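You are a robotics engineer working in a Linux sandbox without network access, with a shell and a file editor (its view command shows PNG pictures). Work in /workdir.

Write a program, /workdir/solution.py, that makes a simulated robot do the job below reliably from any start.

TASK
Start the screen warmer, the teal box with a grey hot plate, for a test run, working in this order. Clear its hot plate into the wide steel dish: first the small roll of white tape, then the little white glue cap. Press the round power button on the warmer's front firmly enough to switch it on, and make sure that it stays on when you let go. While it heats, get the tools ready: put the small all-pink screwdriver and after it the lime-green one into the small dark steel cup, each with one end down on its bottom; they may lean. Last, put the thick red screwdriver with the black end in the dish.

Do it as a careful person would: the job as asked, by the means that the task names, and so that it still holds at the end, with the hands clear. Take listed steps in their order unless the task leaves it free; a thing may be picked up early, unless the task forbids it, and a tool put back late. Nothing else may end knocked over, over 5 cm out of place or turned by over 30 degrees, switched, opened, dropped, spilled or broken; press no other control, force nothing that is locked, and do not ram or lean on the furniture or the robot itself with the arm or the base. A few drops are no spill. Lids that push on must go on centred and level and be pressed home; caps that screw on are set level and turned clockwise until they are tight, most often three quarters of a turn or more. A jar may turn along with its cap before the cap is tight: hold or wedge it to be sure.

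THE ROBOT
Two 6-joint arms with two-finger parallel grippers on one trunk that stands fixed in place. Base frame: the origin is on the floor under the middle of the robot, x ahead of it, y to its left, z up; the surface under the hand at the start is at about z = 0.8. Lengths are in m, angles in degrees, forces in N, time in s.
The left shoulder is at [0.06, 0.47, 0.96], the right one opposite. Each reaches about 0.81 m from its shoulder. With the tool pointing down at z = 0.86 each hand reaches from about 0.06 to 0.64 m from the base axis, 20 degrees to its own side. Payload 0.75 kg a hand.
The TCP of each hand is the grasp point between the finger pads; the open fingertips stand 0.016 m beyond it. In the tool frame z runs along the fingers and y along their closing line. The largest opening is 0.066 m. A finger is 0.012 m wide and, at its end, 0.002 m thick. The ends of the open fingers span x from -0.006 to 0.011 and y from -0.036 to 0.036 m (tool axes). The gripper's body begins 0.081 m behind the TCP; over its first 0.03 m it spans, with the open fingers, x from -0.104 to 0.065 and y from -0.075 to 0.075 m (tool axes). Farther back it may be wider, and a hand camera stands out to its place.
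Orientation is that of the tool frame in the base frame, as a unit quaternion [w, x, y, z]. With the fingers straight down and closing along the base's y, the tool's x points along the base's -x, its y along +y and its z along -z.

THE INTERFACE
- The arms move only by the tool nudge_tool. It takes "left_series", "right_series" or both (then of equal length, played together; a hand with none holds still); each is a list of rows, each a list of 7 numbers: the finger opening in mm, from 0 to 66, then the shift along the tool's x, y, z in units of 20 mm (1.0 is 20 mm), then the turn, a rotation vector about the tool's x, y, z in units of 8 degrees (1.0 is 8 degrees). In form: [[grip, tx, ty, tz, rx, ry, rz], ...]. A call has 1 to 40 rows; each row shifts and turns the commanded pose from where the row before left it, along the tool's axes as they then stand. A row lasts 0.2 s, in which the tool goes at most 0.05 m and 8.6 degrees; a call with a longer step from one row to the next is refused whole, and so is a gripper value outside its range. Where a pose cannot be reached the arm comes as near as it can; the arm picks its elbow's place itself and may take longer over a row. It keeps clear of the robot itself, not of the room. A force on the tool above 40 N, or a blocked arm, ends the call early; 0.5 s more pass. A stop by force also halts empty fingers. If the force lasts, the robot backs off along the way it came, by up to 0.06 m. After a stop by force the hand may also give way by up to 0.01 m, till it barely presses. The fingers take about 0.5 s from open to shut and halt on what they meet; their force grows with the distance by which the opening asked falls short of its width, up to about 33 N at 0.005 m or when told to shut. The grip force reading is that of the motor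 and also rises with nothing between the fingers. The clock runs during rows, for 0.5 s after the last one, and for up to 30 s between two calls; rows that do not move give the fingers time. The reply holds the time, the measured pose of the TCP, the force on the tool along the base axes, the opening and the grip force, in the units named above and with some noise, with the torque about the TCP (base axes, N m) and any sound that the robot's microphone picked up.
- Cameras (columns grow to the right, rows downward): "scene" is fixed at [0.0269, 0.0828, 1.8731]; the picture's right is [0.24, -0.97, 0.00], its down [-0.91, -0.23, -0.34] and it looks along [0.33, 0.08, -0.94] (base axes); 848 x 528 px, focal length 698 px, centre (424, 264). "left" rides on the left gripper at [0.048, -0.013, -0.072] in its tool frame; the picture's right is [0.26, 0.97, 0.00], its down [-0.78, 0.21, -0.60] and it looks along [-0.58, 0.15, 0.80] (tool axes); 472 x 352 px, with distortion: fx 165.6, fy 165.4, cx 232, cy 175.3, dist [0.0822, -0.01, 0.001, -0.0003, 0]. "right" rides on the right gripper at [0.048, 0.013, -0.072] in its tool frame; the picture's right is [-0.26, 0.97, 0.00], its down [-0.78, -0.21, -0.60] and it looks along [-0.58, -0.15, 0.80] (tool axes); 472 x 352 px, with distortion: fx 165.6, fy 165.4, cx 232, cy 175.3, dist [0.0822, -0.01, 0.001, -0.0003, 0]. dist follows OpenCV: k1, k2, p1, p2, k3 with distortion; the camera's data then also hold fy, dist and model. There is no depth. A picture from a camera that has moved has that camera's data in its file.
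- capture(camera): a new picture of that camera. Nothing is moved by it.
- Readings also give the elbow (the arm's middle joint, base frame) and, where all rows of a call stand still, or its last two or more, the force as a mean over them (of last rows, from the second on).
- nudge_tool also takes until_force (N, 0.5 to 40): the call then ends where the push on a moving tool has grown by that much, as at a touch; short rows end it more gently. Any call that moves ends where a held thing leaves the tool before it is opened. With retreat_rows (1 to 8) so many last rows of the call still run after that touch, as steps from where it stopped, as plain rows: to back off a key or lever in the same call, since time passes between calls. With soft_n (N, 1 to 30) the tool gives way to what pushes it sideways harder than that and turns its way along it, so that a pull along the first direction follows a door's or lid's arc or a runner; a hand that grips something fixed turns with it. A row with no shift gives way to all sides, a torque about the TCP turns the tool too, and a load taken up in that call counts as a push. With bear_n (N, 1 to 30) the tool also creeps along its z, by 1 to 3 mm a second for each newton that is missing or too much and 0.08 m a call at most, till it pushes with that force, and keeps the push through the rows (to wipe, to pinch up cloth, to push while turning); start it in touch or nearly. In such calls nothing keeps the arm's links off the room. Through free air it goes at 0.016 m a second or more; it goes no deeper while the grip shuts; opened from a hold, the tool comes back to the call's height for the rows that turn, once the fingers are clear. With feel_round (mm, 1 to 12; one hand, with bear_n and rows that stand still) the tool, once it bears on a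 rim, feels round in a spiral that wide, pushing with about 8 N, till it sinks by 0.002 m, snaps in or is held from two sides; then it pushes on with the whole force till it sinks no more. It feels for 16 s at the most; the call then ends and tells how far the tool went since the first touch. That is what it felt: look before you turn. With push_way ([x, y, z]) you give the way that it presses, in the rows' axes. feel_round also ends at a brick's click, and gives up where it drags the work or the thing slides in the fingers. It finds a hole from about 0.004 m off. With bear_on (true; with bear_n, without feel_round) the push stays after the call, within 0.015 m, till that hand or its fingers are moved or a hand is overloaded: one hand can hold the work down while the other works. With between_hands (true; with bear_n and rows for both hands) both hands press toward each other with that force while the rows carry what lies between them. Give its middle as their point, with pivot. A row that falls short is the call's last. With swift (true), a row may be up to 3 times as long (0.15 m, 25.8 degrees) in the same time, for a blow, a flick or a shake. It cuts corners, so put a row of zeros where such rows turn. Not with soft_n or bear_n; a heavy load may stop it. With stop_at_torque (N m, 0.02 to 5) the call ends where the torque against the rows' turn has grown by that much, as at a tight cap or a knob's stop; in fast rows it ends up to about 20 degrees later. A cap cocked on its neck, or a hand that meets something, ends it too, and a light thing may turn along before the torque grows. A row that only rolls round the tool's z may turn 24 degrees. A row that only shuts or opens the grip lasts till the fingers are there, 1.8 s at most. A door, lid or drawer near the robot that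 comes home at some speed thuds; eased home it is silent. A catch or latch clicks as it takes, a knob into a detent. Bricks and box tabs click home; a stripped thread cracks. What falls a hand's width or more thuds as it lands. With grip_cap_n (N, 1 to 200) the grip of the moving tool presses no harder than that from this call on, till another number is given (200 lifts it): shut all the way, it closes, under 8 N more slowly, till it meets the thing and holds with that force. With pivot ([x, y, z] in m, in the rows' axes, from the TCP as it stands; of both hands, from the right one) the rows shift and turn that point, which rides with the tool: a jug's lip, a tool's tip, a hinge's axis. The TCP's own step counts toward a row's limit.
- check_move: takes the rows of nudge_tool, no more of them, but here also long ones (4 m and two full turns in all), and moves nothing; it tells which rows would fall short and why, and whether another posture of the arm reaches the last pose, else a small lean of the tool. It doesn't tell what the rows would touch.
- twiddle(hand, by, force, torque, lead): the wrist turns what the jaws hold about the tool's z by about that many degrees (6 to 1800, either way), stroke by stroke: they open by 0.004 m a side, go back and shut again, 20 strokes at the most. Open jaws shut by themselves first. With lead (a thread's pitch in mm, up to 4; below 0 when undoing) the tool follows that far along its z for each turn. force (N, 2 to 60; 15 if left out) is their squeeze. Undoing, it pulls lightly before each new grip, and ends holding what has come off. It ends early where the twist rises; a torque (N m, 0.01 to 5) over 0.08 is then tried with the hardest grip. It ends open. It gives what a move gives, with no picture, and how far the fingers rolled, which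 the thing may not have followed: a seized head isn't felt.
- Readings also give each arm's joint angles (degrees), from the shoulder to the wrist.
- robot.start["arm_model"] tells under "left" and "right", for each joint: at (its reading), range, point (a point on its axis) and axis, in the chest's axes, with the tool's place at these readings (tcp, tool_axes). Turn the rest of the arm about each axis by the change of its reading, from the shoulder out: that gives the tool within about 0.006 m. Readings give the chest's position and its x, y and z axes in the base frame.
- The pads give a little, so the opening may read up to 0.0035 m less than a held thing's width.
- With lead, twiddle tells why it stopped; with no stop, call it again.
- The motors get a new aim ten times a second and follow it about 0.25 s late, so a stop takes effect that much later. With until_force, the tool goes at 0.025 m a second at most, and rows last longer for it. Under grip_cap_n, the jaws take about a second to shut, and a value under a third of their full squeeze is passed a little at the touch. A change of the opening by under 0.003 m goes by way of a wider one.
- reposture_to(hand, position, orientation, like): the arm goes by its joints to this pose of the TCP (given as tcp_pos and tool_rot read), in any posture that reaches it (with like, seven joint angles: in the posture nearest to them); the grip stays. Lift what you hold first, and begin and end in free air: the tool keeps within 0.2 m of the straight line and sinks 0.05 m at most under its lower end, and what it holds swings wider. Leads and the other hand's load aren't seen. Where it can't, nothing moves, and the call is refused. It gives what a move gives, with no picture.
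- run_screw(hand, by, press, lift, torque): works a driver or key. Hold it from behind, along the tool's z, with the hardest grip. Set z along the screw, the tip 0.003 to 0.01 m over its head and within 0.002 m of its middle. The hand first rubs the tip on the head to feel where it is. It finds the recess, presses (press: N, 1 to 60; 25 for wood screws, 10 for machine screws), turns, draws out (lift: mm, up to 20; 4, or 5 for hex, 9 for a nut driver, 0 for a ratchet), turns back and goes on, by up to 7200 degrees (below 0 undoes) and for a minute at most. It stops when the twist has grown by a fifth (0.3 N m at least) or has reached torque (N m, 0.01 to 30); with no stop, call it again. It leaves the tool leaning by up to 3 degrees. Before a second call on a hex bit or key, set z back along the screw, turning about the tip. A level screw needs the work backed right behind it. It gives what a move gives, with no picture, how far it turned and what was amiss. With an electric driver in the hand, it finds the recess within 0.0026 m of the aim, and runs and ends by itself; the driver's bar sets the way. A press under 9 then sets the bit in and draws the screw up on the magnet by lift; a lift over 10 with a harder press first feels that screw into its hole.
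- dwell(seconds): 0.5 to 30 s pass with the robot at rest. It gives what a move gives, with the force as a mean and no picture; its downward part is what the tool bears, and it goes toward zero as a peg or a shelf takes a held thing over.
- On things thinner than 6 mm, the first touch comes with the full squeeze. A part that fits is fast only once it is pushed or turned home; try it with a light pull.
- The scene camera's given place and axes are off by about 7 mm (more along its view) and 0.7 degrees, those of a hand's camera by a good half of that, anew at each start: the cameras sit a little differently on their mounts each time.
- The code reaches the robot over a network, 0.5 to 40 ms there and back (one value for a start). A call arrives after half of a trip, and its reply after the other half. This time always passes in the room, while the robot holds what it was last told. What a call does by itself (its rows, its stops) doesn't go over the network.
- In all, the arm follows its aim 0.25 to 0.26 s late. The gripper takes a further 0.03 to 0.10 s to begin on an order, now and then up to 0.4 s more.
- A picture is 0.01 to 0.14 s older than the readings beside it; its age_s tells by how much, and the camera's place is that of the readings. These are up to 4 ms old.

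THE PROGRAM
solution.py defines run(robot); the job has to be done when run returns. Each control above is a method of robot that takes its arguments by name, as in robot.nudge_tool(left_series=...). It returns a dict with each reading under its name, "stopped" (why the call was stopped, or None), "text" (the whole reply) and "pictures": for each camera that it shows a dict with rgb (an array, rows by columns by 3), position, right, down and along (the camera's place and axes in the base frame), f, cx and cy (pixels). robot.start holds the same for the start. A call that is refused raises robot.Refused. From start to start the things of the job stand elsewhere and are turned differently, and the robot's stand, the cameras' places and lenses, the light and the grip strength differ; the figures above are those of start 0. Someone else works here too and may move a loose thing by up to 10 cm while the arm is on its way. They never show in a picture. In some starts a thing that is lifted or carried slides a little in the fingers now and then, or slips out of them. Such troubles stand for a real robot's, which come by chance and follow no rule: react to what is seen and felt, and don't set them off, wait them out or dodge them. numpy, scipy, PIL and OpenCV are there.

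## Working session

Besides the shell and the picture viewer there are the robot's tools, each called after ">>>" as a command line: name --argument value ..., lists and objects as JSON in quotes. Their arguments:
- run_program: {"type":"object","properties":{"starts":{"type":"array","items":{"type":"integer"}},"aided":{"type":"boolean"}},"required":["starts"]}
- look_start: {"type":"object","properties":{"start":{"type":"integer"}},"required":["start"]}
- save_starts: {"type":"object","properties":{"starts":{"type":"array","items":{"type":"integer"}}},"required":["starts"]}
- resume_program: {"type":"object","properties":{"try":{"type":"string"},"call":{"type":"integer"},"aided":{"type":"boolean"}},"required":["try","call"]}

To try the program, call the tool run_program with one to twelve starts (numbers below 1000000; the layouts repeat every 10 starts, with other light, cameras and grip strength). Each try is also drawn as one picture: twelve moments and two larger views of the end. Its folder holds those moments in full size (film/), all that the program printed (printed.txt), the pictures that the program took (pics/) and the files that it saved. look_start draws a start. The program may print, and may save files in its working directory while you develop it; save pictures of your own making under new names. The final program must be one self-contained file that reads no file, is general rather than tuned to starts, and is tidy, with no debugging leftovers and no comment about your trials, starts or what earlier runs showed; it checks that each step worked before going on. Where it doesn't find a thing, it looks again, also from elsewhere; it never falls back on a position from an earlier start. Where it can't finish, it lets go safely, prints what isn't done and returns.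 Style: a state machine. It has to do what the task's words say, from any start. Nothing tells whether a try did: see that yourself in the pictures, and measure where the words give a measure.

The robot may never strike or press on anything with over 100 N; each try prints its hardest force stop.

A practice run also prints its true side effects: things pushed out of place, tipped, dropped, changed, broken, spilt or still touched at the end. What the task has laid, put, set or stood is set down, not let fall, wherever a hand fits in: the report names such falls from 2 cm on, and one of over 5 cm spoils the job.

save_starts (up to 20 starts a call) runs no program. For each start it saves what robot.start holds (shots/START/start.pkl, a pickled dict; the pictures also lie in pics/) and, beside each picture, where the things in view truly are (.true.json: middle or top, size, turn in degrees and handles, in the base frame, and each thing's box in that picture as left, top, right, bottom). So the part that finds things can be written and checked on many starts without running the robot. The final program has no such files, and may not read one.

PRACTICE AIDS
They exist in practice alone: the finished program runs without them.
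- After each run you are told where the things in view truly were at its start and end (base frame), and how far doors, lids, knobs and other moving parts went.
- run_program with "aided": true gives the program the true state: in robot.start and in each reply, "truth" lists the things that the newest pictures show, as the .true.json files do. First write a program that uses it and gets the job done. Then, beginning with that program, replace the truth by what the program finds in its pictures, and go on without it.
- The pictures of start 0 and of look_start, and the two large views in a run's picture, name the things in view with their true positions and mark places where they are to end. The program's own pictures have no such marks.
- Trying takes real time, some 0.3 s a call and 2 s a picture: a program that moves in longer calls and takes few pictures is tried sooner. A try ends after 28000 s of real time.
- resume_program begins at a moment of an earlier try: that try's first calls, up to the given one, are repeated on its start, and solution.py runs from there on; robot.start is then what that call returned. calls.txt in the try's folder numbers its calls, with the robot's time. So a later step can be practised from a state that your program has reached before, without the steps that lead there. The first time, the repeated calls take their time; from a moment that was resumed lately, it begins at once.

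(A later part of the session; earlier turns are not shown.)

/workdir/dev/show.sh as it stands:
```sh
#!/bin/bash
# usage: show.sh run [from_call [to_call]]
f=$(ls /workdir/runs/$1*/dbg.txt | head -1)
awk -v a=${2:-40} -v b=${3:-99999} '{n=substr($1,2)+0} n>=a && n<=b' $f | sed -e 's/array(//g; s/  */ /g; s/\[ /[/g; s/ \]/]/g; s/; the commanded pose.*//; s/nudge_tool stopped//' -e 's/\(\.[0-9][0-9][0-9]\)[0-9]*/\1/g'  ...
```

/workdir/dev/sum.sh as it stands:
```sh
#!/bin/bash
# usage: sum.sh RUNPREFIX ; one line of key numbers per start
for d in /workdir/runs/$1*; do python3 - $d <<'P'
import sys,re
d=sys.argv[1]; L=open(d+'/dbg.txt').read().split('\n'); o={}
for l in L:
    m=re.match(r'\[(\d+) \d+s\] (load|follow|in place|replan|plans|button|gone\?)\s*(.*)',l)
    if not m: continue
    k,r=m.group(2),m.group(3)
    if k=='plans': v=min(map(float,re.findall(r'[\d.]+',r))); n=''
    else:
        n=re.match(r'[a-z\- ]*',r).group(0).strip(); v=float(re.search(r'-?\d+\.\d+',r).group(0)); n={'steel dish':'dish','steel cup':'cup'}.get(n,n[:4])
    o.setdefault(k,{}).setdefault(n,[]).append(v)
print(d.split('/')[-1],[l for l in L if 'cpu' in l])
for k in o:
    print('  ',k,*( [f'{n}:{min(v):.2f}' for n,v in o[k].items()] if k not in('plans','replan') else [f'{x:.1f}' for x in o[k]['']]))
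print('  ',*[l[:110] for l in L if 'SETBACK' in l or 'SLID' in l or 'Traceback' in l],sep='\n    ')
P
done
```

>>> run_program --starts '[30,26,62,73,84,99]' --aided true

```text
start 30: the program ran to its end; ended at 681 s after 305 calls; force stops 0; side effects: none; picture: runs/015_start30/film.png
truly, at the start (base frame, m): tape roll middle [0.425, 0.58, 0.891], turned -90.0 degrees; steel parts dish middle [0.595, -0.019, 0.821], turned -90.0 degrees; glue cap middle [0.355, 0.58, 0.895], turned -90.0 degrees; screen warmer key middle [0.313, 0.57, 0.837], slid to -0.0 (shut 0.0, open 0.002); pink screwdriver middle [0.498, -0.232, 0.806], turned 83.0 degrees; steel rinse cup middle [0.31, 0.096, 0.826], turned -158.0 degrees; green screwdriver middle [0.383, 0.239, 0.807], turned -144.0 degrees; red screwdriver middle [0.499, 0.164, 0.808], turned -104.0 degrees; bottle cap middle [0.36, -0.494, 0.98], turned -152.0 degrees; alcohol bottle middle [0.36, -0.494, 0.893], turned -152.0 degrees; microfibre cloth middle [0.438, -0.424, 0.805], its own corners [[0.376, -0.418, 0.803], [0.391, -0.463, 0.804], [0.496, -0.44, 0.806], [0.473, -0.374, 0.803]], 44% lying open; black wrapper middle [0.437, -0.499, 0.8], its own corners [[0.399, -0.48, 0.8], [0.409, -0.534, 0.8], [0.476, -0.518, 0.8], [0.465, -0.465, 0.801]], 100% lying open; camera module middle [0.475, -0.449, 0.806], turned -115.0 degrees; broad tweezer leg middle [0.362, -0.365, 0.81], turned to -0.0 degrees (shut 0.0, open 4.0); old battery middle [0.49, -0.432, 0.802], turned -124.0 degrees; broad tweezers middle [0.36, -0.367, 0.806], turned -125.0 degrees
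truly, at the end (base frame, m): tape roll middle [0.593, 0.002, 0.821], turned -84.0 degrees; steel parts dish middle [0.593, -0.017, 0.821], turned -93.0 degrees; screen warmer key middle [0.314, 0.57, 0.837], slid to -0.0 (shut 0.0, open 0.002); pink screwdriver middle [0.324, 0.092, 0.843], turned 67.0 degrees; steel rinse cup middle [0.31, 0.096, 0.826], turned -157.0 degrees; green screwdriver middle [0.319, 0.106, 0.845], turned 80.0 degrees; red screwdriver middle [0.596, -0.045, 0.835], turned -132.0 degrees; bottle cap middle [0.36, -0.494, 0.98], turned -152.0 degrees; screen warmer middle [0.39, 0.65, 0.842], turned -90.0 degrees; alcohol bottle middle [0.36, -0.494, 0.893], turned -152.0 degrees; main board middle [0.35, -0.83, 0.801], turned -78.0 degrees; screen warmer cord middle [0.366, 0.913, 0.81]; red lead middle [0.476, -0.598, 0.805]; pliers middle [0.35, -0.958, 0.808], turned -10.0 degrees; black wrapper middle [0.437, -0.499, 0.8], its own corners [[0.399, -0.48, 0.8], [0.409, -0.534, 0.8], [0.476, -0.518, 0.8], [0.465, -0.465, 0.801]], 100% lying open
truly, parts that move: screen warmer key slides from 0 (shut) to 2 (open) mm: -0 at the start, -0 to 1.5 on the way, -0 at the end; broad tweezer leg turns from 0 (shut) to 4 (open) degrees: -0 at the start, -0 to -0 on the way, -0 at the end; gold swivel cap turns from 0 (shut) to 360 (open) degrees: 0.1 at the start, 0.1 to 0.1 on the way, 0.1 at the end; green swivel cap turns from 0 (shut) to 360 (open) degrees: 0 at the start, -2.3 to 0 on the way, -2.2 at the end; red swivel cap turns from 0 (shut) to 360 (open) degrees: -0 at the start, -0.6 to -0 on the way, -0.2 at the end; fine tweezer leg turns from 0 (shut) to 6 (open) degrees: -0 at the start, -0 to -0 on the way, -0 at the end; pink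 swivel cap turns from 0 (shut) to 360 (open) degrees: -0 at the start, -3.7 to -0 on the way, -3.7 at the end; battery starter key slides from 0 (shut) to 2 (open) mm: -0 at the start, -0 to -0 on the way, -0 at the end
Setback while trying to put the lime-green screwdriver in the cup: no clear way for the left arm
The job is done.

start 26: the program ran to its end; ended at 752 s after 330 calls; force stops 0; side effects: none; picture: runs/015_start26/film.png
truly, at the start (base frame, m): tape roll middle [0.425, 0.58, 0.891], turned -90.0 degrees; steel parts dish middle [0.595, -0.019, 0.821], turned -90.0 degrees; glue cap middle [0.355, 0.58, 0.895], turned -90.0 degrees; screen warmer key middle [0.313, 0.57, 0.837], slid to -0.0 (shut 0.0, open 0.002); pink screwdriver middle [0.498, -0.232, 0.806], turned 83.0 degrees; steel rinse cup middle [0.336, 0.089, 0.826], turned -140.0 degrees; green screwdriver middle [0.383, 0.239, 0.807], turned -144.0 degrees; red screwdriver middle [0.499, 0.164, 0.808], turned -104.0 degrees; bottle cap middle [0.36, -0.494, 0.98], turned -152.0 degrees; alcohol bottle middle [0.36, -0.494, 0.893], turned -152.0 degrees; microfibre cloth middle [0.438, -0.424, 0.805], its own corners [[0.376, -0.418, 0.803], [0.391, -0.463, 0.804], [0.496, -0.44, 0.806], [0.473, -0.374, 0.803]], 44% lying open; black wrapper middle [0.437, -0.499, 0.8], its own corners [[0.399, -0.48, 0.8], [0.409, -0.534, 0.8], [0.476, -0.518, 0.8], [0.465, -0.465, 0.801]], 100% lying open; camera module middle [0.475, -0.449, 0.806], turned -115.0 degrees; broad tweezer leg middle [0.362, -0.365, 0.81], turned to -0.0 degrees (shut 0.0, open 4.0); old battery middle [0.49, -0.432, 0.802], turned -124.0 degrees; broad tweezers middle [0.36, -0.367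, 0.806], turned -125.0 degrees
truly, at the end (base frame, m): tape roll middle [0.598, -0.001, 0.821], turned 109.0 degrees; steel parts dish middle [0.597, -0.017, 0.821], turned -87.0 degrees; screen warmer key middle [0.313, 0.57, 0.837], slid to -0.0 (shut 0.0, open 0.002); pink screwdriver middle [0.349, 0.085, 0.843], turned 2.0 degrees; steel rinse cup middle [0.336, 0.089, 0.826], turned -140.0 degrees; green screwdriver middle [0.345, 0.1, 0.845], turned 58.0 degrees; red screwdriver middle [0.584, -0.054, 0.839], turned 136.0 degrees; screen warmer middle [0.39, 0.65, 0.842], turned -90.0 degrees; alcohol bottle middle [0.36, -0.494, 0.893], turned -152.0 degrees; main board middle [0.35, -0.83, 0.801], turned -78.0 degrees; screen warmer cord middle [0.366, 0.913, 0.81]; red lead middle [0.476, -0.598, 0.805]; pliers middle [0.35, -0.958, 0.808], turned -10.0 degrees; black wrapper middle [0.437, -0.499, 0.8], its own corners [[0.399, -0.48, 0.8], [0.409, -0.534, 0.8], [0.476, -0.518, 0.8], [0.465, -0.465, 0.801]], 100% lying open
truly, parts that move: screen warmer key slides from 0 (shut) to 2 (open) mm: -0 at the start, -0 to 1.5 on the way, -0 at the end; broad tweezer leg turns from 0 (shut) to 4 (open) degrees: -0 at the start, -0 to -0 on the way, -0 at the end; gold swivel cap turns from 0 (shut) to 360 (open) degrees: 0.1 at the start, 0.1 to 0.1 on the way, 0.1 at the end; green swivel cap turns from 0 (shut) to 360 (open) degrees: 0 at the start, -1.8 to 0 on the way, -1.6 at the end; red swivel cap turns from 0 (shut) to 360 (open) degrees: -0 at the start, -3.1 to 0.4 on the way, -3.1 at the end; fine tweezer leg turns from 0 (shut) to 6 (open) degrees: -0 at the start, -0 to -0 on the way, -0 at the end; pink swivel cap turns from 0 (shut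) to 360 (open) degrees: -0 at the start, -0 to 1.9 on the way, 1.7 at the end; battery starter key slides from 0 (shut) to 2 (open) mm: -0 at the start, -0 to -0 on the way, -0 at the end
Setback while trying to put the glue cap in the dish: the fingers missed the glue cap
Setback while trying to put the glue cap in the dish: the fingers missed the glue cap
The job is done.

start 62: the program ran to its end; ended at 804 s after 338 calls; force stops 0; side effects: none; picture: runs/015_start62/film.png
truly, at the start (base frame, m): tape roll middle [0.425, 0.58, 0.891], turned -90.0 degrees; steel parts dish middle [0.595, -0.019, 0.821], turned -90.0 degrees; glue cap middle [0.355, 0.58, 0.895], turned -90.0 degrees; screen warmer key middle [0.313, 0.57, 0.837], slid to -0.0 (shut 0.0, open 0.002); pink screwdriver middle [0.498, -0.232, 0.806], turned 83.0 degrees; steel rinse cup middle [0.414, 0.087, 0.826], turned -110.0 degrees; green screwdriver middle [0.383, 0.239, 0.807], turned -144.0 degrees; red screwdriver middle [0.499, 0.164, 0.808], turned -104.0 degrees; screen film middle [0.344, -0.078, 0.811], turned -172.0 degrees; opened phone middle [0.344, -0.075, 0.807], turned 8.0 degrees; speaker mesh middle [0.323, -0.188, 0.803], turned -142.0 degrees; silicone repair mat middle [0.378, -0.163, 0.802], turned -90.0 degrees; green swivel cap middle [0.335, 0.204, 0.81], turned to 0.0 degrees (shut 0.0, open 360.0); phone back cover middle [0.48, -0.077, 0.808], turned 94.0 degrees; red swivel cap middle [0.43, 0.18, 0.809], turned to -0.0 degrees (shut 0.0, open 360.0); gold screwdriver middle [0.431, 0.33, 0.806], turned 11.0 degrees
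truly, at the end (base frame, m): tape roll middle [0.589, -0.002, 0.821], turned -32.0 degrees; steel parts dish middle [0.595, -0.019, 0.821], turned -90.0 degrees; screen warmer key middle [0.313, 0.57, 0.837], slid to -0.0 (shut 0.0, open 0.002); pink screwdriver middle [0.423, 0.098, 0.843], turned 31.0 degrees; steel rinse cup middle [0.414, 0.087, 0.826], turned -106.0 degrees; green screwdriver middle [0.41, 0.101, 0.845], turned 85.0 degrees; red screwdriver middle [0.577, -0.053, 0.839], turned -133.0 degrees; screen warmer middle [0.39, 0.65, 0.842], turned -90.0 degrees; alcohol bottle middle [0.36, -0.494, 0.893], turned -152.0 degrees; main board middle [0.35, -0.83, 0.801], turned -78.0 degrees; screen warmer cord middle [0.366, 0.913, 0.81]; pliers middle [0.35, -0.958, 0.808], turned -10.0 degrees; red lead middle [0.476, -0.598, 0.805]; black wrapper middle [0.437, -0.499, 0.8], its own corners [[0.399, -0.48, 0.8], [0.409, -0.534, 0.8], [0.476, -0.518, 0.8], [0.465, -0.465, 0.801]], 100% lying open
truly, parts that move: screen warmer key slides from 0 (shut) to 2 (open) mm: -0 at the start, -0 to 1.5 on the way, -0 at the end; green swivel cap turns from 0 (shut) to 360 (open) degrees: 0 at the start, -4.5 to 0 on the way, -4.5 at the end; red swivel cap turns from 0 (shut) to 360 (open) degrees: -0 at the start, -8.7 to 6.6 on the way, -3.4 at the end; gold swivel cap turns from 0 (shut) to 360 (open) degrees: 0.1 at the start, 0.1 to 0.1 on the way, 0.1 at the end; broad tweezer leg turns from 0 (shut) to 4 (open) degrees: -0 at the start, -0 to -0 on the way, -0 at the end; fine tweezer leg turns from 0 (shut) to 6 (open) degrees: -0 at the start, -0 to -0 on the way, -0 at the end; pink swivel cap turns from 0 (shut) to 360 (open) degrees: -0 at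 the start, -4 to -0 on the way, -4 at the end; battery starter key slides from 0 (shut) to 2 (open) mm: -0 at the start, -0 to -0 on the way, -0 at the end
Setback while trying to put the red screwdriver in the dish: there is no room for the red screwdriver in the steel dish
Setback while trying to put the red screwdriver in the dish: there is no room for the red screwdriver in the steel dish
The job is done.

start 73: the program ran to its end; ended at 731 s after 303 calls; force stops 0; side effects: none; picture: runs/015_start73/film.png
truly, at the start (base frame, m): tape roll middle [0.425, 0.58, 0.891], turned -90.0 degrees; steel parts dish middle [0.595, -0.019, 0.821], turned -90.0 degrees; glue cap middle [0.355, 0.58, 0.895], turned -90.0 degrees; screen warmer key middle [0.313, 0.57, 0.837], slid to -0.0 (shut 0.0, open 0.002); pink screwdriver middle [0.498, -0.232, 0.806], turned 83.0 degrees; steel rinse cup middle [0.374, 0.125, 0.826], turned 124.0 degrees; green screwdriver middle [0.383, 0.239, 0.807], turned -144.0 degrees; red screwdriver middle [0.499, 0.164, 0.808], turned -104.0 degrees; screen film middle [0.344, -0.078, 0.811], turned -172.0 degrees; opened phone middle [0.344, -0.075, 0.807], turned 8.0 degrees; speaker mesh middle [0.323, -0.188, 0.803], turned -142.0 degrees; gold screwdriver middle [0.431, 0.33, 0.806], turned 11.0 degrees; silicone repair mat middle [0.378, -0.163, 0.802], turned -90.0 degrees; green swivel cap middle [0.335, 0.204, 0.81], turned to 0.0 degrees (shut 0.0, open 360.0); screen warmer middle [0.39, 0.65, 0.842], turned -90.0 degrees; phone back cover middle [0.48, -0.077, 0.808], turned 94.0 degrees
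truly, at the end (base frame, m): tape roll middle [0.588, -0.001, 0.821], turned -24.0 degrees; steel parts dish middle [0.594, -0.018, 0.821], turned -91.0 degrees; glue cap middle [0.618, 0.01, 0.825], turned 128.0 degrees; screen warmer key middle [0.313, 0.57, 0.837], slid to -0.0 (shut 0.0, open 0.002); pink screwdriver middle [0.386, 0.134, 0.843], turned 32.0 degrees; steel rinse cup middle [0.374, 0.125, 0.826], turned 124.0 degrees; green screwdriver middle [0.386, 0.119, 0.845], turned -62.0 degrees; red screwdriver middle [0.58, -0.053, 0.839], turned 140.0 degrees; bottle cap middle [0.36, -0.494, 0.98], turned -152.0 degrees; screen warmer middle [0.39, 0.65, 0.842], turned -90.0 degrees; alcohol bottle middle [0.36, -0.494, 0.893], turned -152.0 degrees; main board middle [0.35, -0.83, 0.801], turned -78.0 degrees; screen warmer cord middle [0.366, 0.913, 0.81]; red lead middle [0.476, -0.598, 0.805]; pliers middle [0.35, -0.958, 0.808], turned -10.0 degrees; black wrapper middle [0.437, -0.499, 0.8], its own corners [[0.399, -0.48, 0.8], [0.409, -0.534, 0.8], [0.476, -0.518, 0.8], [0.465, -0.465, 0.801]], 100% lying open
truly, parts that move: screen warmer key slides from 0 (shut) to 2 (open) mm: -0 at the start, -0 to 1.5 on the way, -0 at the end; green swivel cap turns from 0 (shut) to 360 (open) degrees: 0 at the start, 0 to 2.4 on the way, 2 at the end; gold swivel cap turns from 0 (shut) to 360 (open) degrees: 0.1 at the start, 0.1 to 0.1 on the way, 0.1 at the end; red swivel cap turns from 0 (shut) to 360 (open) degrees: -0 at the start, -0 to 2.2 on the way, 2.2 at the end; broad tweezer leg turns from 0 (shut) to 4 (open) degrees: -0 at the start, -0 to -0 on the way, -0 at the end; fine tweezer leg turns from 0 (shut) to 6 (open) degrees: -0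 at the start, -0 to -0 on the way, -0 at the end; pink swivel cap turns from 0 (shut) to 360 (open) degrees: -0 at the start, -0 to 1.1 on the way, 1.1 at the end; battery starter key slides from 0 (shut) to 2 (open) mm: -0 at the start, -0 to -0 on the way, -0 at the end
The job is done.

start 84: the program ran to its end; ended at 740 s after 311 calls; force stops 0; side effects: none; picture: runs/015_start84/film.png
truly, at the start (base frame, m): tape roll middle [0.425, 0.58, 0.891], turned -90.0 degrees; steel parts dish middle [0.595, -0.019, 0.821], turned -90.0 degrees; glue cap middle [0.355, 0.58, 0.895], turned -90.0 degrees; screen warmer key middle [0.313, 0.57, 0.837], slid to -0.0 (shut 0.0, open 0.002); pink screwdriver middle [0.498, -0.232, 0.806], turned 83.0 degrees; steel rinse cup middle [0.439, 0.067, 0.826], turned 26.0 degrees; green screwdriver middle [0.383, 0.239, 0.807], turned -144.0 degrees; red screwdriver middle [0.499, 0.164, 0.808], turned -104.0 degrees; bottle cap middle [0.36, -0.494, 0.98], turned -152.0 degrees; alcohol bottle middle [0.36, -0.494, 0.893], turned -152.0 degrees; microfibre cloth middle [0.438, -0.424, 0.805], its own corners [[0.376, -0.418, 0.803], [0.391, -0.463, 0.804], [0.496, -0.44, 0.806], [0.473, -0.374, 0.803]], 44% lying open; black wrapper middle [0.437, -0.499, 0.8], its own corners [[0.399, -0.48, 0.8], [0.409, -0.534, 0.8], [0.476, -0.518, 0.8], [0.465, -0.465, 0.801]], 100% lying open; camera module middle [0.475, -0.449, 0.806], turned -115.0 degrees; broad tweezer leg middle [0.362, -0.365, 0.81], turned to -0.0 degrees (shut 0.0, open 4.0); old battery middle [0.49, -0.432, 0.802], turned -124.0 degrees; broad tweezers middle [0.36, -0.367, 0.806], turned -125.0 degrees
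truly, at the end (base frame, m): tape roll middle [0.589, -0.007, 0.821], turned -28.0 degrees; steel parts dish middle [0.594, -0.018, 0.821], turned -92.0 degrees; glue cap middle [0.623, 0.011, 0.825], turned 84.0 degrees; screen warmer key middle [0.313, 0.57, 0.837], slid to -0.0 (shut 0.0, open 0.002); pink screwdriver middle [0.446, 0.081, 0.842], turned 99.0 degrees; steel rinse cup middle [0.439, 0.067, 0.826], turned 25.0 degrees; green screwdriver middle [0.436, 0.054, 0.845], turned -142.0 degrees; red screwdriver middle [0.591, -0.061, 0.839], turned 115.0 degrees; bottle cap middle [0.36, -0.494, 0.98], turned -152.0 degrees; screen warmer middle [0.39, 0.65, 0.842], turned -90.0 degrees; alcohol bottle middle [0.36, -0.494, 0.893], turned -152.0 degrees; main board middle [0.35, -0.83, 0.801], turned -78.0 degrees; screen warmer cord middle [0.366, 0.913, 0.81]; red lead middle [0.476, -0.598, 0.805]; pliers middle [0.35, -0.958, 0.808], turned -10.0 degrees; black wrapper middle [0.437, -0.499, 0.8], its own corners [[0.399, -0.48, 0.8], [0.409, -0.534, 0.8], [0.476, -0.518, 0.8], [0.465, -0.465, 0.801]], 100% lying open
truly, parts that move: screen warmer key slides from 0 (shut) to 2 (open) mm: -0 at the start, -0 to 1.5 on the way, -0 at the end; broad tweezer leg turns from 0 (shut) to 4 (open) degrees: -0 at the start, -0 to -0 on the way, -0 at the end; green swivel cap turns from 0 (shut) to 360 (open) degrees: 0 at the start, 0 to 1.7 on the way, 1.7 at the end; gold swivel cap turns from 0 (shut) to 360 (open) degrees: 0.1 at the start, 0.1 to 0.1 on the way, 0.1 at the end; red swivel cap turns from 0 (shut) to 360 (open) degrees: -0 at the start, -0.1 to 4.8 on the way, 4.3 at the end; fine tweezer leg turns from 0 (shut) to 6 (open) degrees: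 -0 at the start, -0 to -0 on the way, -0 at the end; pink swivel cap turns from 0 (shut) to 360 (open) degrees: -0 at the start, -2.3 to -0 on the way, -1.9 at the end; battery starter key slides from 0 (shut) to 2 (open) mm: -0 at the start, -0 to -0 on the way, -0 at the end
Setback while trying to put the glue cap in the dish: the fingers missed the glue cap
The job is done.

start 99: the program ran to its end; ended at 682 s after 290 calls; force stops 0; side effects: none; picture: runs/015_start99/film.png
truly, at the start (base frame, m): tape roll middle [0.425, 0.58, 0.891], turned -90.0 degrees; steel parts dish middle [0.595, -0.019, 0.821], turned -90.0 degrees; glue cap middle [0.355, 0.58, 0.895], turned -90.0 degrees; screen warmer key middle [0.313, 0.57, 0.837], slid to -0.0 (shut 0.0, open 0.002); pink screwdriver middle [0.498, -0.232, 0.806], turned 83.0 degrees; steel rinse cup middle [0.354, 0.124, 0.826], turned -140.0 degrees; green screwdriver middle [0.383, 0.239, 0.807], turned -144.0 degrees; red screwdriver middle [0.499, 0.163, 0.808], turned -104.0 degrees; screen film middle [0.344, -0.078, 0.811], turned -172.0 degrees; opened phone middle [0.344, -0.075, 0.807], turned 8.0 degrees; pry pick middle [0.371, -0.057, 0.802], turned -80.0 degrees; green swivel cap middle [0.336, 0.204, 0.81], turned to 0.0 degrees (shut 0.0, open 360.0); red swivel cap middle [0.43, 0.18, 0.809], turned to -0.0 degrees (shut 0.0, open 360.0); speaker mesh middle [0.323, -0.188, 0.803], turned -142.0 degrees; silicone repair mat middle [0.378, -0.163, 0.802], turned -90.0 degrees; phone back cover middle [0.48, -0.077, 0.808], turned 94.0 degrees
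truly, at the end (base frame, m): tape roll middle [0.596, -0.002, 0.821], turned 2.0 degrees; steel parts dish middle [0.595, -0.019, 0.821], turned -90.0 degrees; glue cap middle [0.576, 0.02, 0.825], turned 45.0 degrees; screen warmer key middle [0.313, 0.57, 0.837], slid to -0.0 (shut 0.0, open 0.002); pink screwdriver middle [0.365, 0.135, 0.843], turned -39.0 degrees; steel rinse cup middle [0.354, 0.124, 0.826], turned -140.0 degrees; green screwdriver middle [0.365, 0.117, 0.845], turned -35.0 degrees; red screwdriver middle [0.583, -0.05, 0.838], turned 133.0 degrees; bottle cap middle [0.36, -0.494, 0.98], turned -152.0 degrees; screen warmer middle [0.39, 0.65, 0.842], turned -90.0 degrees; alcohol bottle middle [0.36, -0.494, 0.893], turned -152.0 degrees; main board middle [0.35, -0.83, 0.801], turned -78.0 degrees; screen warmer cord middle [0.366, 0.912, 0.81]; pliers middle [0.349, -0.958, 0.808], turned -10.0 degrees; red lead middle [0.476, -0.598, 0.805]; black wrapper middle [0.437, -0.499, 0.8], its own corners [[0.398, -0.48, 0.8], [0.409, -0.534, 0.8], [0.476, -0.518, 0.8], [0.465, -0.465, 0.801]], 100% lying open
truly, parts that move: screen warmer key slides from 0 (shut) to 2 (open) mm: -0 at the start, -0 to 1.5 on the way, -0 at the end; green swivel cap turns from 0 (shut) to 360 (open) degrees: 0 at the start, 0 to 0.7 on the way, 0.5 at the end; red swivel cap turns from 0 (shut) to 360 (open) degrees: -0 at the start, -0.2 to 1.5 on the way, 1.5 at the end; gold swivel cap turns from 0 (shut) to 360 (open) degrees: 0.1 at the start, 0.1 to 0.1 on the way, 0.1 at the end; broad tweezer leg turns from 0 (shut) to 4 (open) degrees: -0 at the start, -0 to -0 on the way, -0 at the end; fine tweezer leg turns from 0 (shut) to 6 (open) degrees: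 -0 at the start, -0 to -0 on the way, -0 at the end; pink swivel cap turns from 0 (shut) to 360 (open) degrees: -0 at the start, -0 to 2.4 on the way, 2.4 at the end; battery starter key slides from 0 (shut) to 2 (open) mm: -0 at the start, -0 to -0 on the way, -0 at the end
The job is done.
```

```bash
cd /workdir && dev/sum.sh 015; grep -n -B14 "missed the glue" runs/015_start26/dbg.txt runs/015_start84/dbg.txt | cut -d/ -f3- | sed 's/dbg.txt//' | cut -c1-150
```

```text
015_start26 ['[330 752s] cpu 130.58564031699999']
   gone? scre:0.62 dish:0.46 cup:0.38 pink:0.52 lime:0.43 red :0.31
   in place tape:0.50 dish:0.54 glue:0.42 pink:0.56 cup:0.42 lime:0.55 red :0.47
   plans 2.1 1.5 1.5 1.5 0.5 0.8 1.2
   follow tape:0.54 dish:0.58 glue:0.38 pink:0.66 cup:0.54 lime:0.65 red :0.53
   load tape:0.37 pink:0.45 lime:0.60 red :0.40
   replan 1.8 2.0 0.3 0.8 1.0
   button :0.70
  
    [101 244s] SETBACK the fingers missed the glue cap
    [125 294s] SETBACK the fingers missed the glue cap
015_start30 ['[305 681s] cpu 119.690652414']
   gone? dish:0.47 cup:0.36 pink:0.53 lime:0.51 red :0.33 scre:0.65
   in place tape:0.45 dish:0.57 glue:0.53 pink:0.51 cup:0.41 lime:0.58 red :0.45
   plans 2.1 1.6 0.5 0.8 1.1
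   follow tape:0.70 dish:0.59 glue:0.64 pink:0.67 cup:0.55 lime:0.64 red :0.39
   load tape:0.58 pink:0.56 lime:0.62 red :0.25
   replan 1.9 1.6 0.3 0.8 0.6
   button :0.69
  
    [234 532s] SETBACK no clear way for the left arm
015_start62 ['[338 804s] cpu 146.097881866']
   gone? dish:0.39 cup:0.44 pink:0.48 lime:0.38 red :0.30 scre:0.66
   in place tape:0.43 dish:0.55 glue:0.53 pink:0.38 cup:0.41 lime:0.41 red :0.43
   plans 2.1 1.6 0.6 1.1 2.1 1.6
   follow tape:0.74 dish:0.57 glue:0.67 pink:0.68 cup:0.65 lime:0.65 red :0.42
   load tape:0.66 pink:0.60 lime:0.29 red :0.14
   replan 1.2 1.6 0.4 0.9 1.9 44.3 44.4 1.2
   button :0.70
  
    [269 644s] SLID
    [269 644s] SETBACK there is no room for the red screwdriver in the steel dish
    [275 656s] SETBACK there is no room for the red screwdriver in the steel dish
015_start73 ['[303 731s] cpu 125.438325996']
   gone? dish:0.43 cup:0.49 pink:0.52 lime:0.51 red :0.36 scre:0.69
   in place tape:0.56 dish:0.54 glue:0.51 pink:0.53 cup:0.41 lime:0.56 red :0.44
   plans 2.3 1.7 0.6 0.8 1.3
   follow tape:0.62 dish:0.58 glue:0.62 pink:0.68 cup:0.54 lime:0.64 red :0.47
   load tape:0.46 pink:0.60 lime:0.62 red :0.34
   replan 2.0 1.4 0.3 0.7 1.0
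   button :0.67
  
015_start84 ['[311 740s] cpu 124.602666576']
   gone? dish:0.46 cup:0.39 pink:0.54 lime:0.51 red :0.37 scre:0.72
   in place tape:0.52 dish:0.50 glue:0.54 pink:0.46 cup:0.45 lime:0.59 red :0.46
   plans 2.1 1.7 1.7 0.7 1.2 1.4
   follow tape:0.70 dish:0.58 glue:0.66 pink:0.68 cup:0.56 lime:0.64 red :0.55
   load tape:0.46 pink:0.47 lime:0.60 red :0.47
   replan 1.8 1.8 0.5 1.1 1.1
   button :0.69
  
    [102 257s] SETBACK the fingers missed the glue cap
015_start99 ['[290 682s] cpu 109.959804256']
   gone? dish:0.39 cup:0.48 pink:0.58 lime:0.52 red :0.43 scre:0.51
   in place tape:0.53 dish:0.50 glue:0.53 pink:0.61 cup:0.41 lime:0.58 red :0.49
   plans 1.9 1.4 0.6 0.7 1.2
   follow tape:0.57 dish:0.58 glue:0.65 pink:0.67 cup:0.53 lime:0.66 red :0.57
   load tape:0.59 pink:0.60 lime:0.60 red :0.53
   replan 1.4 1.3 0.3 0.6 0.8
   button :0.70
  
-110-[88 213s] viewpoint left 0.0 [0.356  0.58   0.9662] [ 0.1814  0.2997 -0.9366]
-111-[89 218s] moved left [0.356  0.58   0.9662] [-2.1784  0.2372  0.3683  0.0701  0.364  -0.34  ]
-112-[91 218s] match glue cap on screen warmer 0.55 (array([0.3552, 0.5848, 0.895 ]), array([0., 0., 1.])) [36, 37, 38]
-113-[91 218s] in place glue cap 0.55 [ 0.3174 -0.2153 -2.7209]
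-114-[91 218s] ===== PICK glue cap
-115-[91 218s] plans [1.54 1.94]
-116-[91 218s] grasp [  3.9599  37.1324 156.1789] place [-18.8431  36.9293 -51.1399   0.       0.    ]
-117-[92 231s] moved left [0.3888 0.57   0.955 ] [-0.2405 -0.9701 -0.2967 -0.116   0.213  -0.0356]
-118-[95 235s] follow glue cap 0.67 [ 1.149  -1.7459 -2.3507] 39
-119-[96 237s]   step [-0.5374  0.8806  0.9431] [17.2  1.2 -1.6]
-120-[97 237s] follow glue cap 0.71 [ 0.8499 -0.071  -1.6298] 40
-121-[98 239s]   step [-0.5889 -0.2247  0.3422] [17.   1.6 -2.8]
-122-[99 241s]   touch [-0.1369 -0.5729 -0.1817] [16.7  2.  -3. ]
-123-[101 244s] gripped 0.0067 0.0126 25.6
:124:[101 244s] SETBACK the fingers missed the glue cap
--
-135-[111 262s] viewpoint left 0.0 [0.3582 0.5779 0.9663] [ 0.1844  0.2987 -0.9364]
-136-[112 267s] moved left [0.3582 0.5779 0.9663] [-0.3334  0.7431  0.052   0.2143  0.2669  0.2481]
-137-[114 267s] match glue cap on screen warmer 0.55 (array([0.3558, 0.5857, 0.8949]), array([0., 0., 1.])) [42, 43, 44]
-138-[114 267s] ===== PICK glue cap
-139-[114 267s] plans [1.54 1.94]
-140-[114 267s] grasp [  3.9599  37.1324 156.1789] place [-18.8431  36.9293 -51.1399   0.       0.    ]
-141-[115 281s] moved left [0.3893 0.5709 0.955 ] [-0.933  -1.0813 -1.0505 -0.7108  0.2436  0.0223]
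-142-[118 286s]   step [-0.8007 -0.0827 -0.5199] [14.5  0.3  1.5]
-143-[119 286s] follow glue cap 0.68 [ 0.989  -1.9922 -2.2629] 45
-144-[120 288s]   step [1.1125 1.2612 2.0345] [18.2  1.7 -2.6]
-145-[121 288s] follow glue cap 0.71 [ 0.895  -0.3826 -1.901 ] 46
-146-[122 289s]   step [-0.4039 -0.3397 -0.4321] [15.5  1.3 -2. ]
-147-[123 291s]   touch [-0.2108  0.6477 -0.0705] [16.8  1.6 -3. ]
-148-[125 294s] gripped 0.0066 0.0126 24.2
:149:[125 294s] SETBACK the fingers missed the glue cap
--
-111-[89 230s] moved left [0.3602 0.5738 0.9634] [-0.2273  0.6504 -1.2535 -0.1214  0.6858 -0.1993]
-112-[91 230s] match glue cap on screen warmer 0.57 (array([0.3594, 0.579 , 0.8946]), array([0., 0., 1.])) [36, 37, 38]
-113-[91 230s] in place glue cap 0.57 [ 0.0674  0.0811 -0.3626]
-114-[91 230s] ===== PICK glue cap
-115-[91 230s] plans [1.69 1.97]
-116-[91 230s] grasp [  3.96    51.465  154.4272] place [ 26.892   28.8537 -28.9993   0.       0.    ]
-117-[92 244s] moved left [0.4034 0.5579 0.9416] [-0.0922  0.0694  2.8654  0.0597 -0.0221  0.184 ]
-118-[95 248s]   step [-0.3012 -0.035  -0.1391] [ 2.6 -1.5 -5.9]
-119-[96 248s] follow glue cap 0.69 [ 0.1335 -0.4727 -0.7721] 39
-120-[97 250s]   step [-1.613   0.3184  0.5644] [14.9  0.2 -2.7]
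-121-[98 250s] follow glue cap 0.66 [ 0.1517 -0.088  -0.6491] 40
-122-[99 252s]   step [ 0.2595  0.8942 -0.4056] [17.6 -0.9 -3.7]
-123-[100 254s]   touch [-0.8353 -0.7438 -0.67  ] [17.7  0.6 -2.7]
-124-[102 257s] gripped 0.0054 0.0126 12.4
:125:[102 257s] SETBACK the fingers missed the glue cap
```

```bash
cd /workdir && grep -h -A8 "PICK glue" runs/01[345]*/dbg.txt | grep -E "grasp " | cut -c1-60 > /tmp/a; grep -h -E "gripped .* 0.0126" runs/01[345]*/dbg.txt | cut -c1-60 > /tmp/b; paste /tmp/a /tmp/b; cat dev/truth.py; python3 dev/truth.py 015_start26 "glue cap" 88 160 | cut -c1-150 | head -40
```

```text
[95 226s] grasp [  3.96    51.5587 146.279 ] place [ 28.1536	[106 252s] gripped 0.0114 0.0126 13.3
[93 229s] grasp [  3.96    50.8027 108.4801] place [ 29.1278	[170 380s] gripped 0.0105 0.0126 25.8
[90 218s] grasp [  3.96    36.7382 151.8317] place [-20.5087	[104 254s] gripped 0.0116 0.0126 13.5
[92 223s] grasp [  3.96    52.2074 141.5371] place [ 28.0002	[165 378s] gripped 0.0106 0.0126 23.0
[106 251s] grasp [  3.9476  49.7285 103.0377] place [ 30.699	[101 243s] gripped 0.0121 0.0126 13.2
[89 219s] grasp [  3.96    50.9925 112.9638] place [ 26.3664	[162 374s] gripped 0.0105 0.0126 23.1
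[92 214s] grasp [  3.304   40.8082 178.751 ] place [-16.7838	[102 247s] gripped 0.0124 0.0126 15.2
[89 213s] grasp [  3.96    53.0612 138.4064] place [ 25.769 	[160 376s] gripped 0.0107 0.0126 20.6
[117 273s] grasp [  3.952   37.9869 -43.1808] place [-24.223	[117 276s] gripped 0.0114 0.0126 14.0
[103 242s] grasp [  3.9584  51.1101 142.8466] place [ 27.570	[181 409s] gripped 0.0106 0.0126 23.4
[89 221s] grasp [ 3.96   50.5632 52.6741] place [ 29.5783  1	[100 244s] gripped 0.0115 0.0126 13.3
[94 216s] grasp [  3.9552  50.4015 128.5219] place [ 30.8111	[103 241s] gripped 0.0125 0.0126 16.2
[91 218s] grasp [  3.9599  37.1324 156.1789] place [-18.8431	[99 238s] gripped 0.0 0.0126 1.2
[114 267s] grasp [  3.9599  37.1324 156.1789] place [-18.843	[128 300s] gripped 0.0122 0.0126 11.8
[138 316s] grasp [  0.8184  45.0199 100.5187] place [ -4.059	[113 266s] gripped 0.0117 0.0126 13.8
[106 252s] grasp [ 3.96   36.7272 84.4365] place [-21.7939  	[100 245s] gripped 0.0116 0.0126 14.0
[94 232s] grasp [  3.96    51.3815 136.8094] place [ 30.3086	[105 239s] gripped 0.0122 0.0126 14.3
[107 272s] grasp [  3.9599  51.3732 129.8999] place [ 25.110	[101 244s] gripped 0.0067 0.0126 25.6
[91 230s] grasp [  3.96    51.465  154.4272] place [ 26.892 	[125 294s] gripped 0.0066 0.0126 24.2
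[115 280s] grasp [  3.96    51.465  154.4272] place [ 26.892	[149 346s] gripped 0.0115 0.0126 14.0
[96 236s] grasp [  3.9586  35.654  173.3942] place [-19.2662	[117 278s] gripped 0.0125 0.0126 11.7
	[105 258s] gripped 0.0124 0.0126 14.3
	[117 299s] gripped 0.0116 0.0126 13.1
	[102 257s] gripped 0.0054 0.0126 12.4
	[126 307s] gripped 0.0115 0.0126 12.7
	[106 262s] gripped 0.012 0.0126 13.8
exec(open('/workdir/dev/lib.py').read())
d=pickle.load(open(glob.glob(f'/workdir/runs/{sys.argv[1]}*/log.pkl')[0],'rb')); pat=sys.argv[2].split(','); a,b=map(int,sys.argv[3:5]); last={}
for i,(n,k,r) in enumerate(d['calls']):
    if a<=i+1<=b:
        for t in r.get('truth',[]):
            if any(p in t['name'] for p in pat):
                s=(t['centre'],t.get('tilt'),t.get('yaw'),t.get('foot_top_z'),t.get('now'))
                if last.get(t['name'])!=s: print(i+1,t['name'][:12],*s)
                last[t['name']]=s
88 glue cap [0.355, 0.58, 0.895] 0 -90.0 [0.884, 0.906] None
101 glue cap [0.355, 0.58, 0.895] 0 -85.0 [0.884, 0.906] None
104 glue cap [0.355, 0.581, 0.895] 0 -85.0 [0.884, 0.906] None
125 glue cap [0.355, 0.58, 0.895] 2 -86.0 [0.884, 0.907] None
126 glue cap [0.355, 0.58, 0.896] 2 -86.0 [0.884, 0.907] None
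128 glue cap [0.355, 0.58, 0.895] 0 -86.0 [0.884, 0.906] None
149 glue cap [0.354, 0.581, 0.895] 3 -104.0 [0.884, 0.907] None
150 glue cap [0.354, 0.581, 0.93] 3 -104.0 [0.918, 0.941] None
151 glue cap [0.513, 0.037, 0.903] 8 79.0 [0.891, 0.915] None
154 glue cap [0.589, 0.021, 0.878] 2 99.0 [0.867, 0.89] None
156 glue cap [0.588, 0.023, 0.859] 3 99.0 [0.848, 0.87] None
157 glue cap [0.589, 0.023, 0.837] 2 99.0 [0.826, 0.849] None
158 glue cap [0.589, 0.023, 0.837] 2 99.0 [0.826, 0.848] None
159 glue cap [0.588, 0.022, 0.838] 2 99.0 [0.827, 0.849] None
160 glue cap [0.589, 0.02, 0.836] 3 99.0 [0.825, 0.847] None
```

```bash
cd /workdir && dev/show.sh 015_start62 215 300 'gone|moved|viewp|step' | head -70; echo; dev/show.sh 015_start30 222 240 'gone|step'
```

```text
[215 510s] touch [1.168 -0.584 0.263] [-1.8 0.4 5.1]
[217 513s] gripped 0.009 0.013 24.6
[218 515s] ===== CARRY lime-green screwdriver
[219 515s] load lime-green screwdriver 0.29 0.33 [0.247 0.232] [-5.182 1.242 -19.080 0.236 -27.558 0.823] 71
[222 518s] follow steel cup 0.65 [-0.917 0.612 -0.583] 72
[222 518s] ===== PUT lime-green screwdriver
[222 518s] replan 0.94 [-16.721 -3.782 73.002 21.779 -18.715]
[224 526s] load lime-green screwdriver 0.3 0.35 [0.24 0.278] [-6.097 0.397 1.709 0. -4.484 0.600] 74
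[231 537s] touch [0.010 -0.649 -2.140] [-4.2 8.2 6.5]
[232 538s] eased [0.265 -0.443 -3.344] [-6.7 15.8 0.6]
[235 543s] ===== CHECK lime-green screwdriver
[244 568s] match steel cup on None 0.41 ([0.412, 0.083, 0.825]), [0., 0., 1.])) [76, 77, 78]
[244 568s] in place steel cup 0.41 [-0.814 -1.322 0.480]
[244 568s] match pink screwdriver on steel cup 0.46 ([0.429, 0.096, 0.850]), [0.02, 0.61, 0.8])) [76, 77]
[244 568s] in place pink screwdriver 0.38 [6.287 -1.069 0.705]
[244 568s] CHECK pink screwdriver True True
[244 568s] match lime-green screwdriver on steel cup 0.45 ([0.418, 0.102, 0.846]), [0.24, 0.7 , 0.67])) [76, 77]
[244 568s] CHECK lime-green screwdriver True True
[244 568s] ===== NEXT lime-green screwdriver
[245 568s] ===== FIND red screwdriver
[250 580s] match red screwdriver on None 0.46 ([0.492, 0.162, 0.807]), [-0.97, 0.24, 0.03])) [80, 81, 82]
[250 580s] in place red screwdriver 0.43 [-1.095 0.722 -0.437]
[250 580s] ===== PICK red screwdriver
[250 580s] plans [2.52 2.13 28.45 28.25]
[250 580s] grasp [32.796 84.494 -0.168] place [-37.489 -41.475 -156.198 107.929 47.601]
[255 615s] follow red screwdriver 0.42 [-1.163 -0.605 0.704] 83
[257 617s] follow red screwdriver 0.44 [0.267 -0.585 -0.258] 84
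[259 620s] touch [0.517 -0.140 0.132] [3.9 -2.9 5.4]
[261 623s] gripped 0.013 0.016 25.1
[262 625s] ===== CARRY red screwdriver
[263 625s] load red screwdriver 0.23 0.33 [0.187 0.353] [33.613 1.493 -1.438 -0.256 46.065 0.576] 85
[267 637s] follow steel dish 0.6 [0.130 0.741 -0.241] 86
[267 637s] ===== PUT red screwdriver
[267 637s] replan 1.94 [-37.838 -40.468 -157.339 108. 47.234]
[269 644s] load red screwdriver 0.23 0.43 [0.213 0.265] [30.879 -2.044 -5.964 0.063 66.338 -0.101] 88
[269 644s] SLID
[269 644s] replan 44.32 [-51.664 31.479 128.405 98.387 -0.058]
[269 644s] SETBACK there is no room for the red screwdriver in the steel dish
[269 644s] ===== RECOVER red screwdriver
[271 651s] ===== CARRY red screwdriver
[272 651s] load red screwdriver 0.42 0.45 [0.251 0.274] [0.867 -1.381 0.003 0. -0.448 -1.783] 89
[275 656s] follow steel dish 0.63 [-0.028 0.369 -0.160] 90
[275 656s] ===== PUT red screwdriver
[275 656s] replan 44.36 [-52.889 29.679 130.113 98.220 0.082]
[275 656s] SETBACK there is no room for the red screwdriver in the steel dish
[275 656s] ===== RECOVER red screwdriver
[277 662s] ===== PUT_BACK red screwdriver
[280 676s] touch [1.334 -1.833 1.600] [-6.7 5.1 3.8]
[283 681s] ===== NEXT red screwdriver
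[284 681s] ===== FIND red screwdriver
[291 692s] match red screwdriver on None 0.45 ([0.493, 0.162, 0.808]), [-0.97, 0.23, 0.01])) [93, 94, 95]
[291 692s] ===== PICK red screwdriver
[291 692s] plans [1.68 1.65]
[291 692s] grasp [-6.653 95.883 3.312] place [54.901 11.269 29.331 107.999 -60.]
[296 715s] follow red screwdriver 0.48 [-1.182 -0.690 0.566] 96
[298 717s] follow red screwdriver 0.49 [0.662 -0.442 -0.370] 97
[300 720s] touch [1.227 -0.940 2.196] [-13.6 10. 1.7]

[222 508s] load lime-green screwdriver 0.64 0.65 [0.787 0.819] [-0.483 1.119 2.565 0.024 -4.707 0.343] 78
[222 508s] viewpoint left 0.01 [0.330 0.157 0.912] [0.205 -0.075 -0.975]
[223 513s] moved left [0.330 0.157 0.912] [0.193 1.273 -0.993 0.510 0.124 0.360]
[225 513s] follow steel cup 0.55 [-0.008 -0.906 0.424] 79
[225 513s] ===== PUT lime-green screwdriver
[225 513s] replan 0.75 [-14.247 8.926 29.568 20.357 6.028]
[226 519s] moved left [0.334 0.108 0.960] [0.657 -0.848 0.449 -0.196 -0.189 -0.421]
[227 519s] load lime-green screwdriver 0.62 0.62 [0.723 0.757] [-0.938 0.647 2.285 0.073 -7.391 1.052] 81
[231 526s] touch [-0.553 0.064 -1.497] [0.9 -4.1 6.3]
[234 532s] ===== CHECK lime-green screwdriver
[234 532s] viewpoint left 0.04 [0.319 0.165 0.878] [-0.005 -0.642 -0.766]
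[234 532s] SETBACK no clear way for the left arm
[234 532s] ===== RECOVER lime-green screwdriver
[239 539s] ===== NEXT lime-green screwdriver
[240 539s] ===== FIND lime-green screwdriver
[240 539s] viewpoint left 0.01 [0.322 0.146 0.967] [-0.156 -0.316 -0.935]
```

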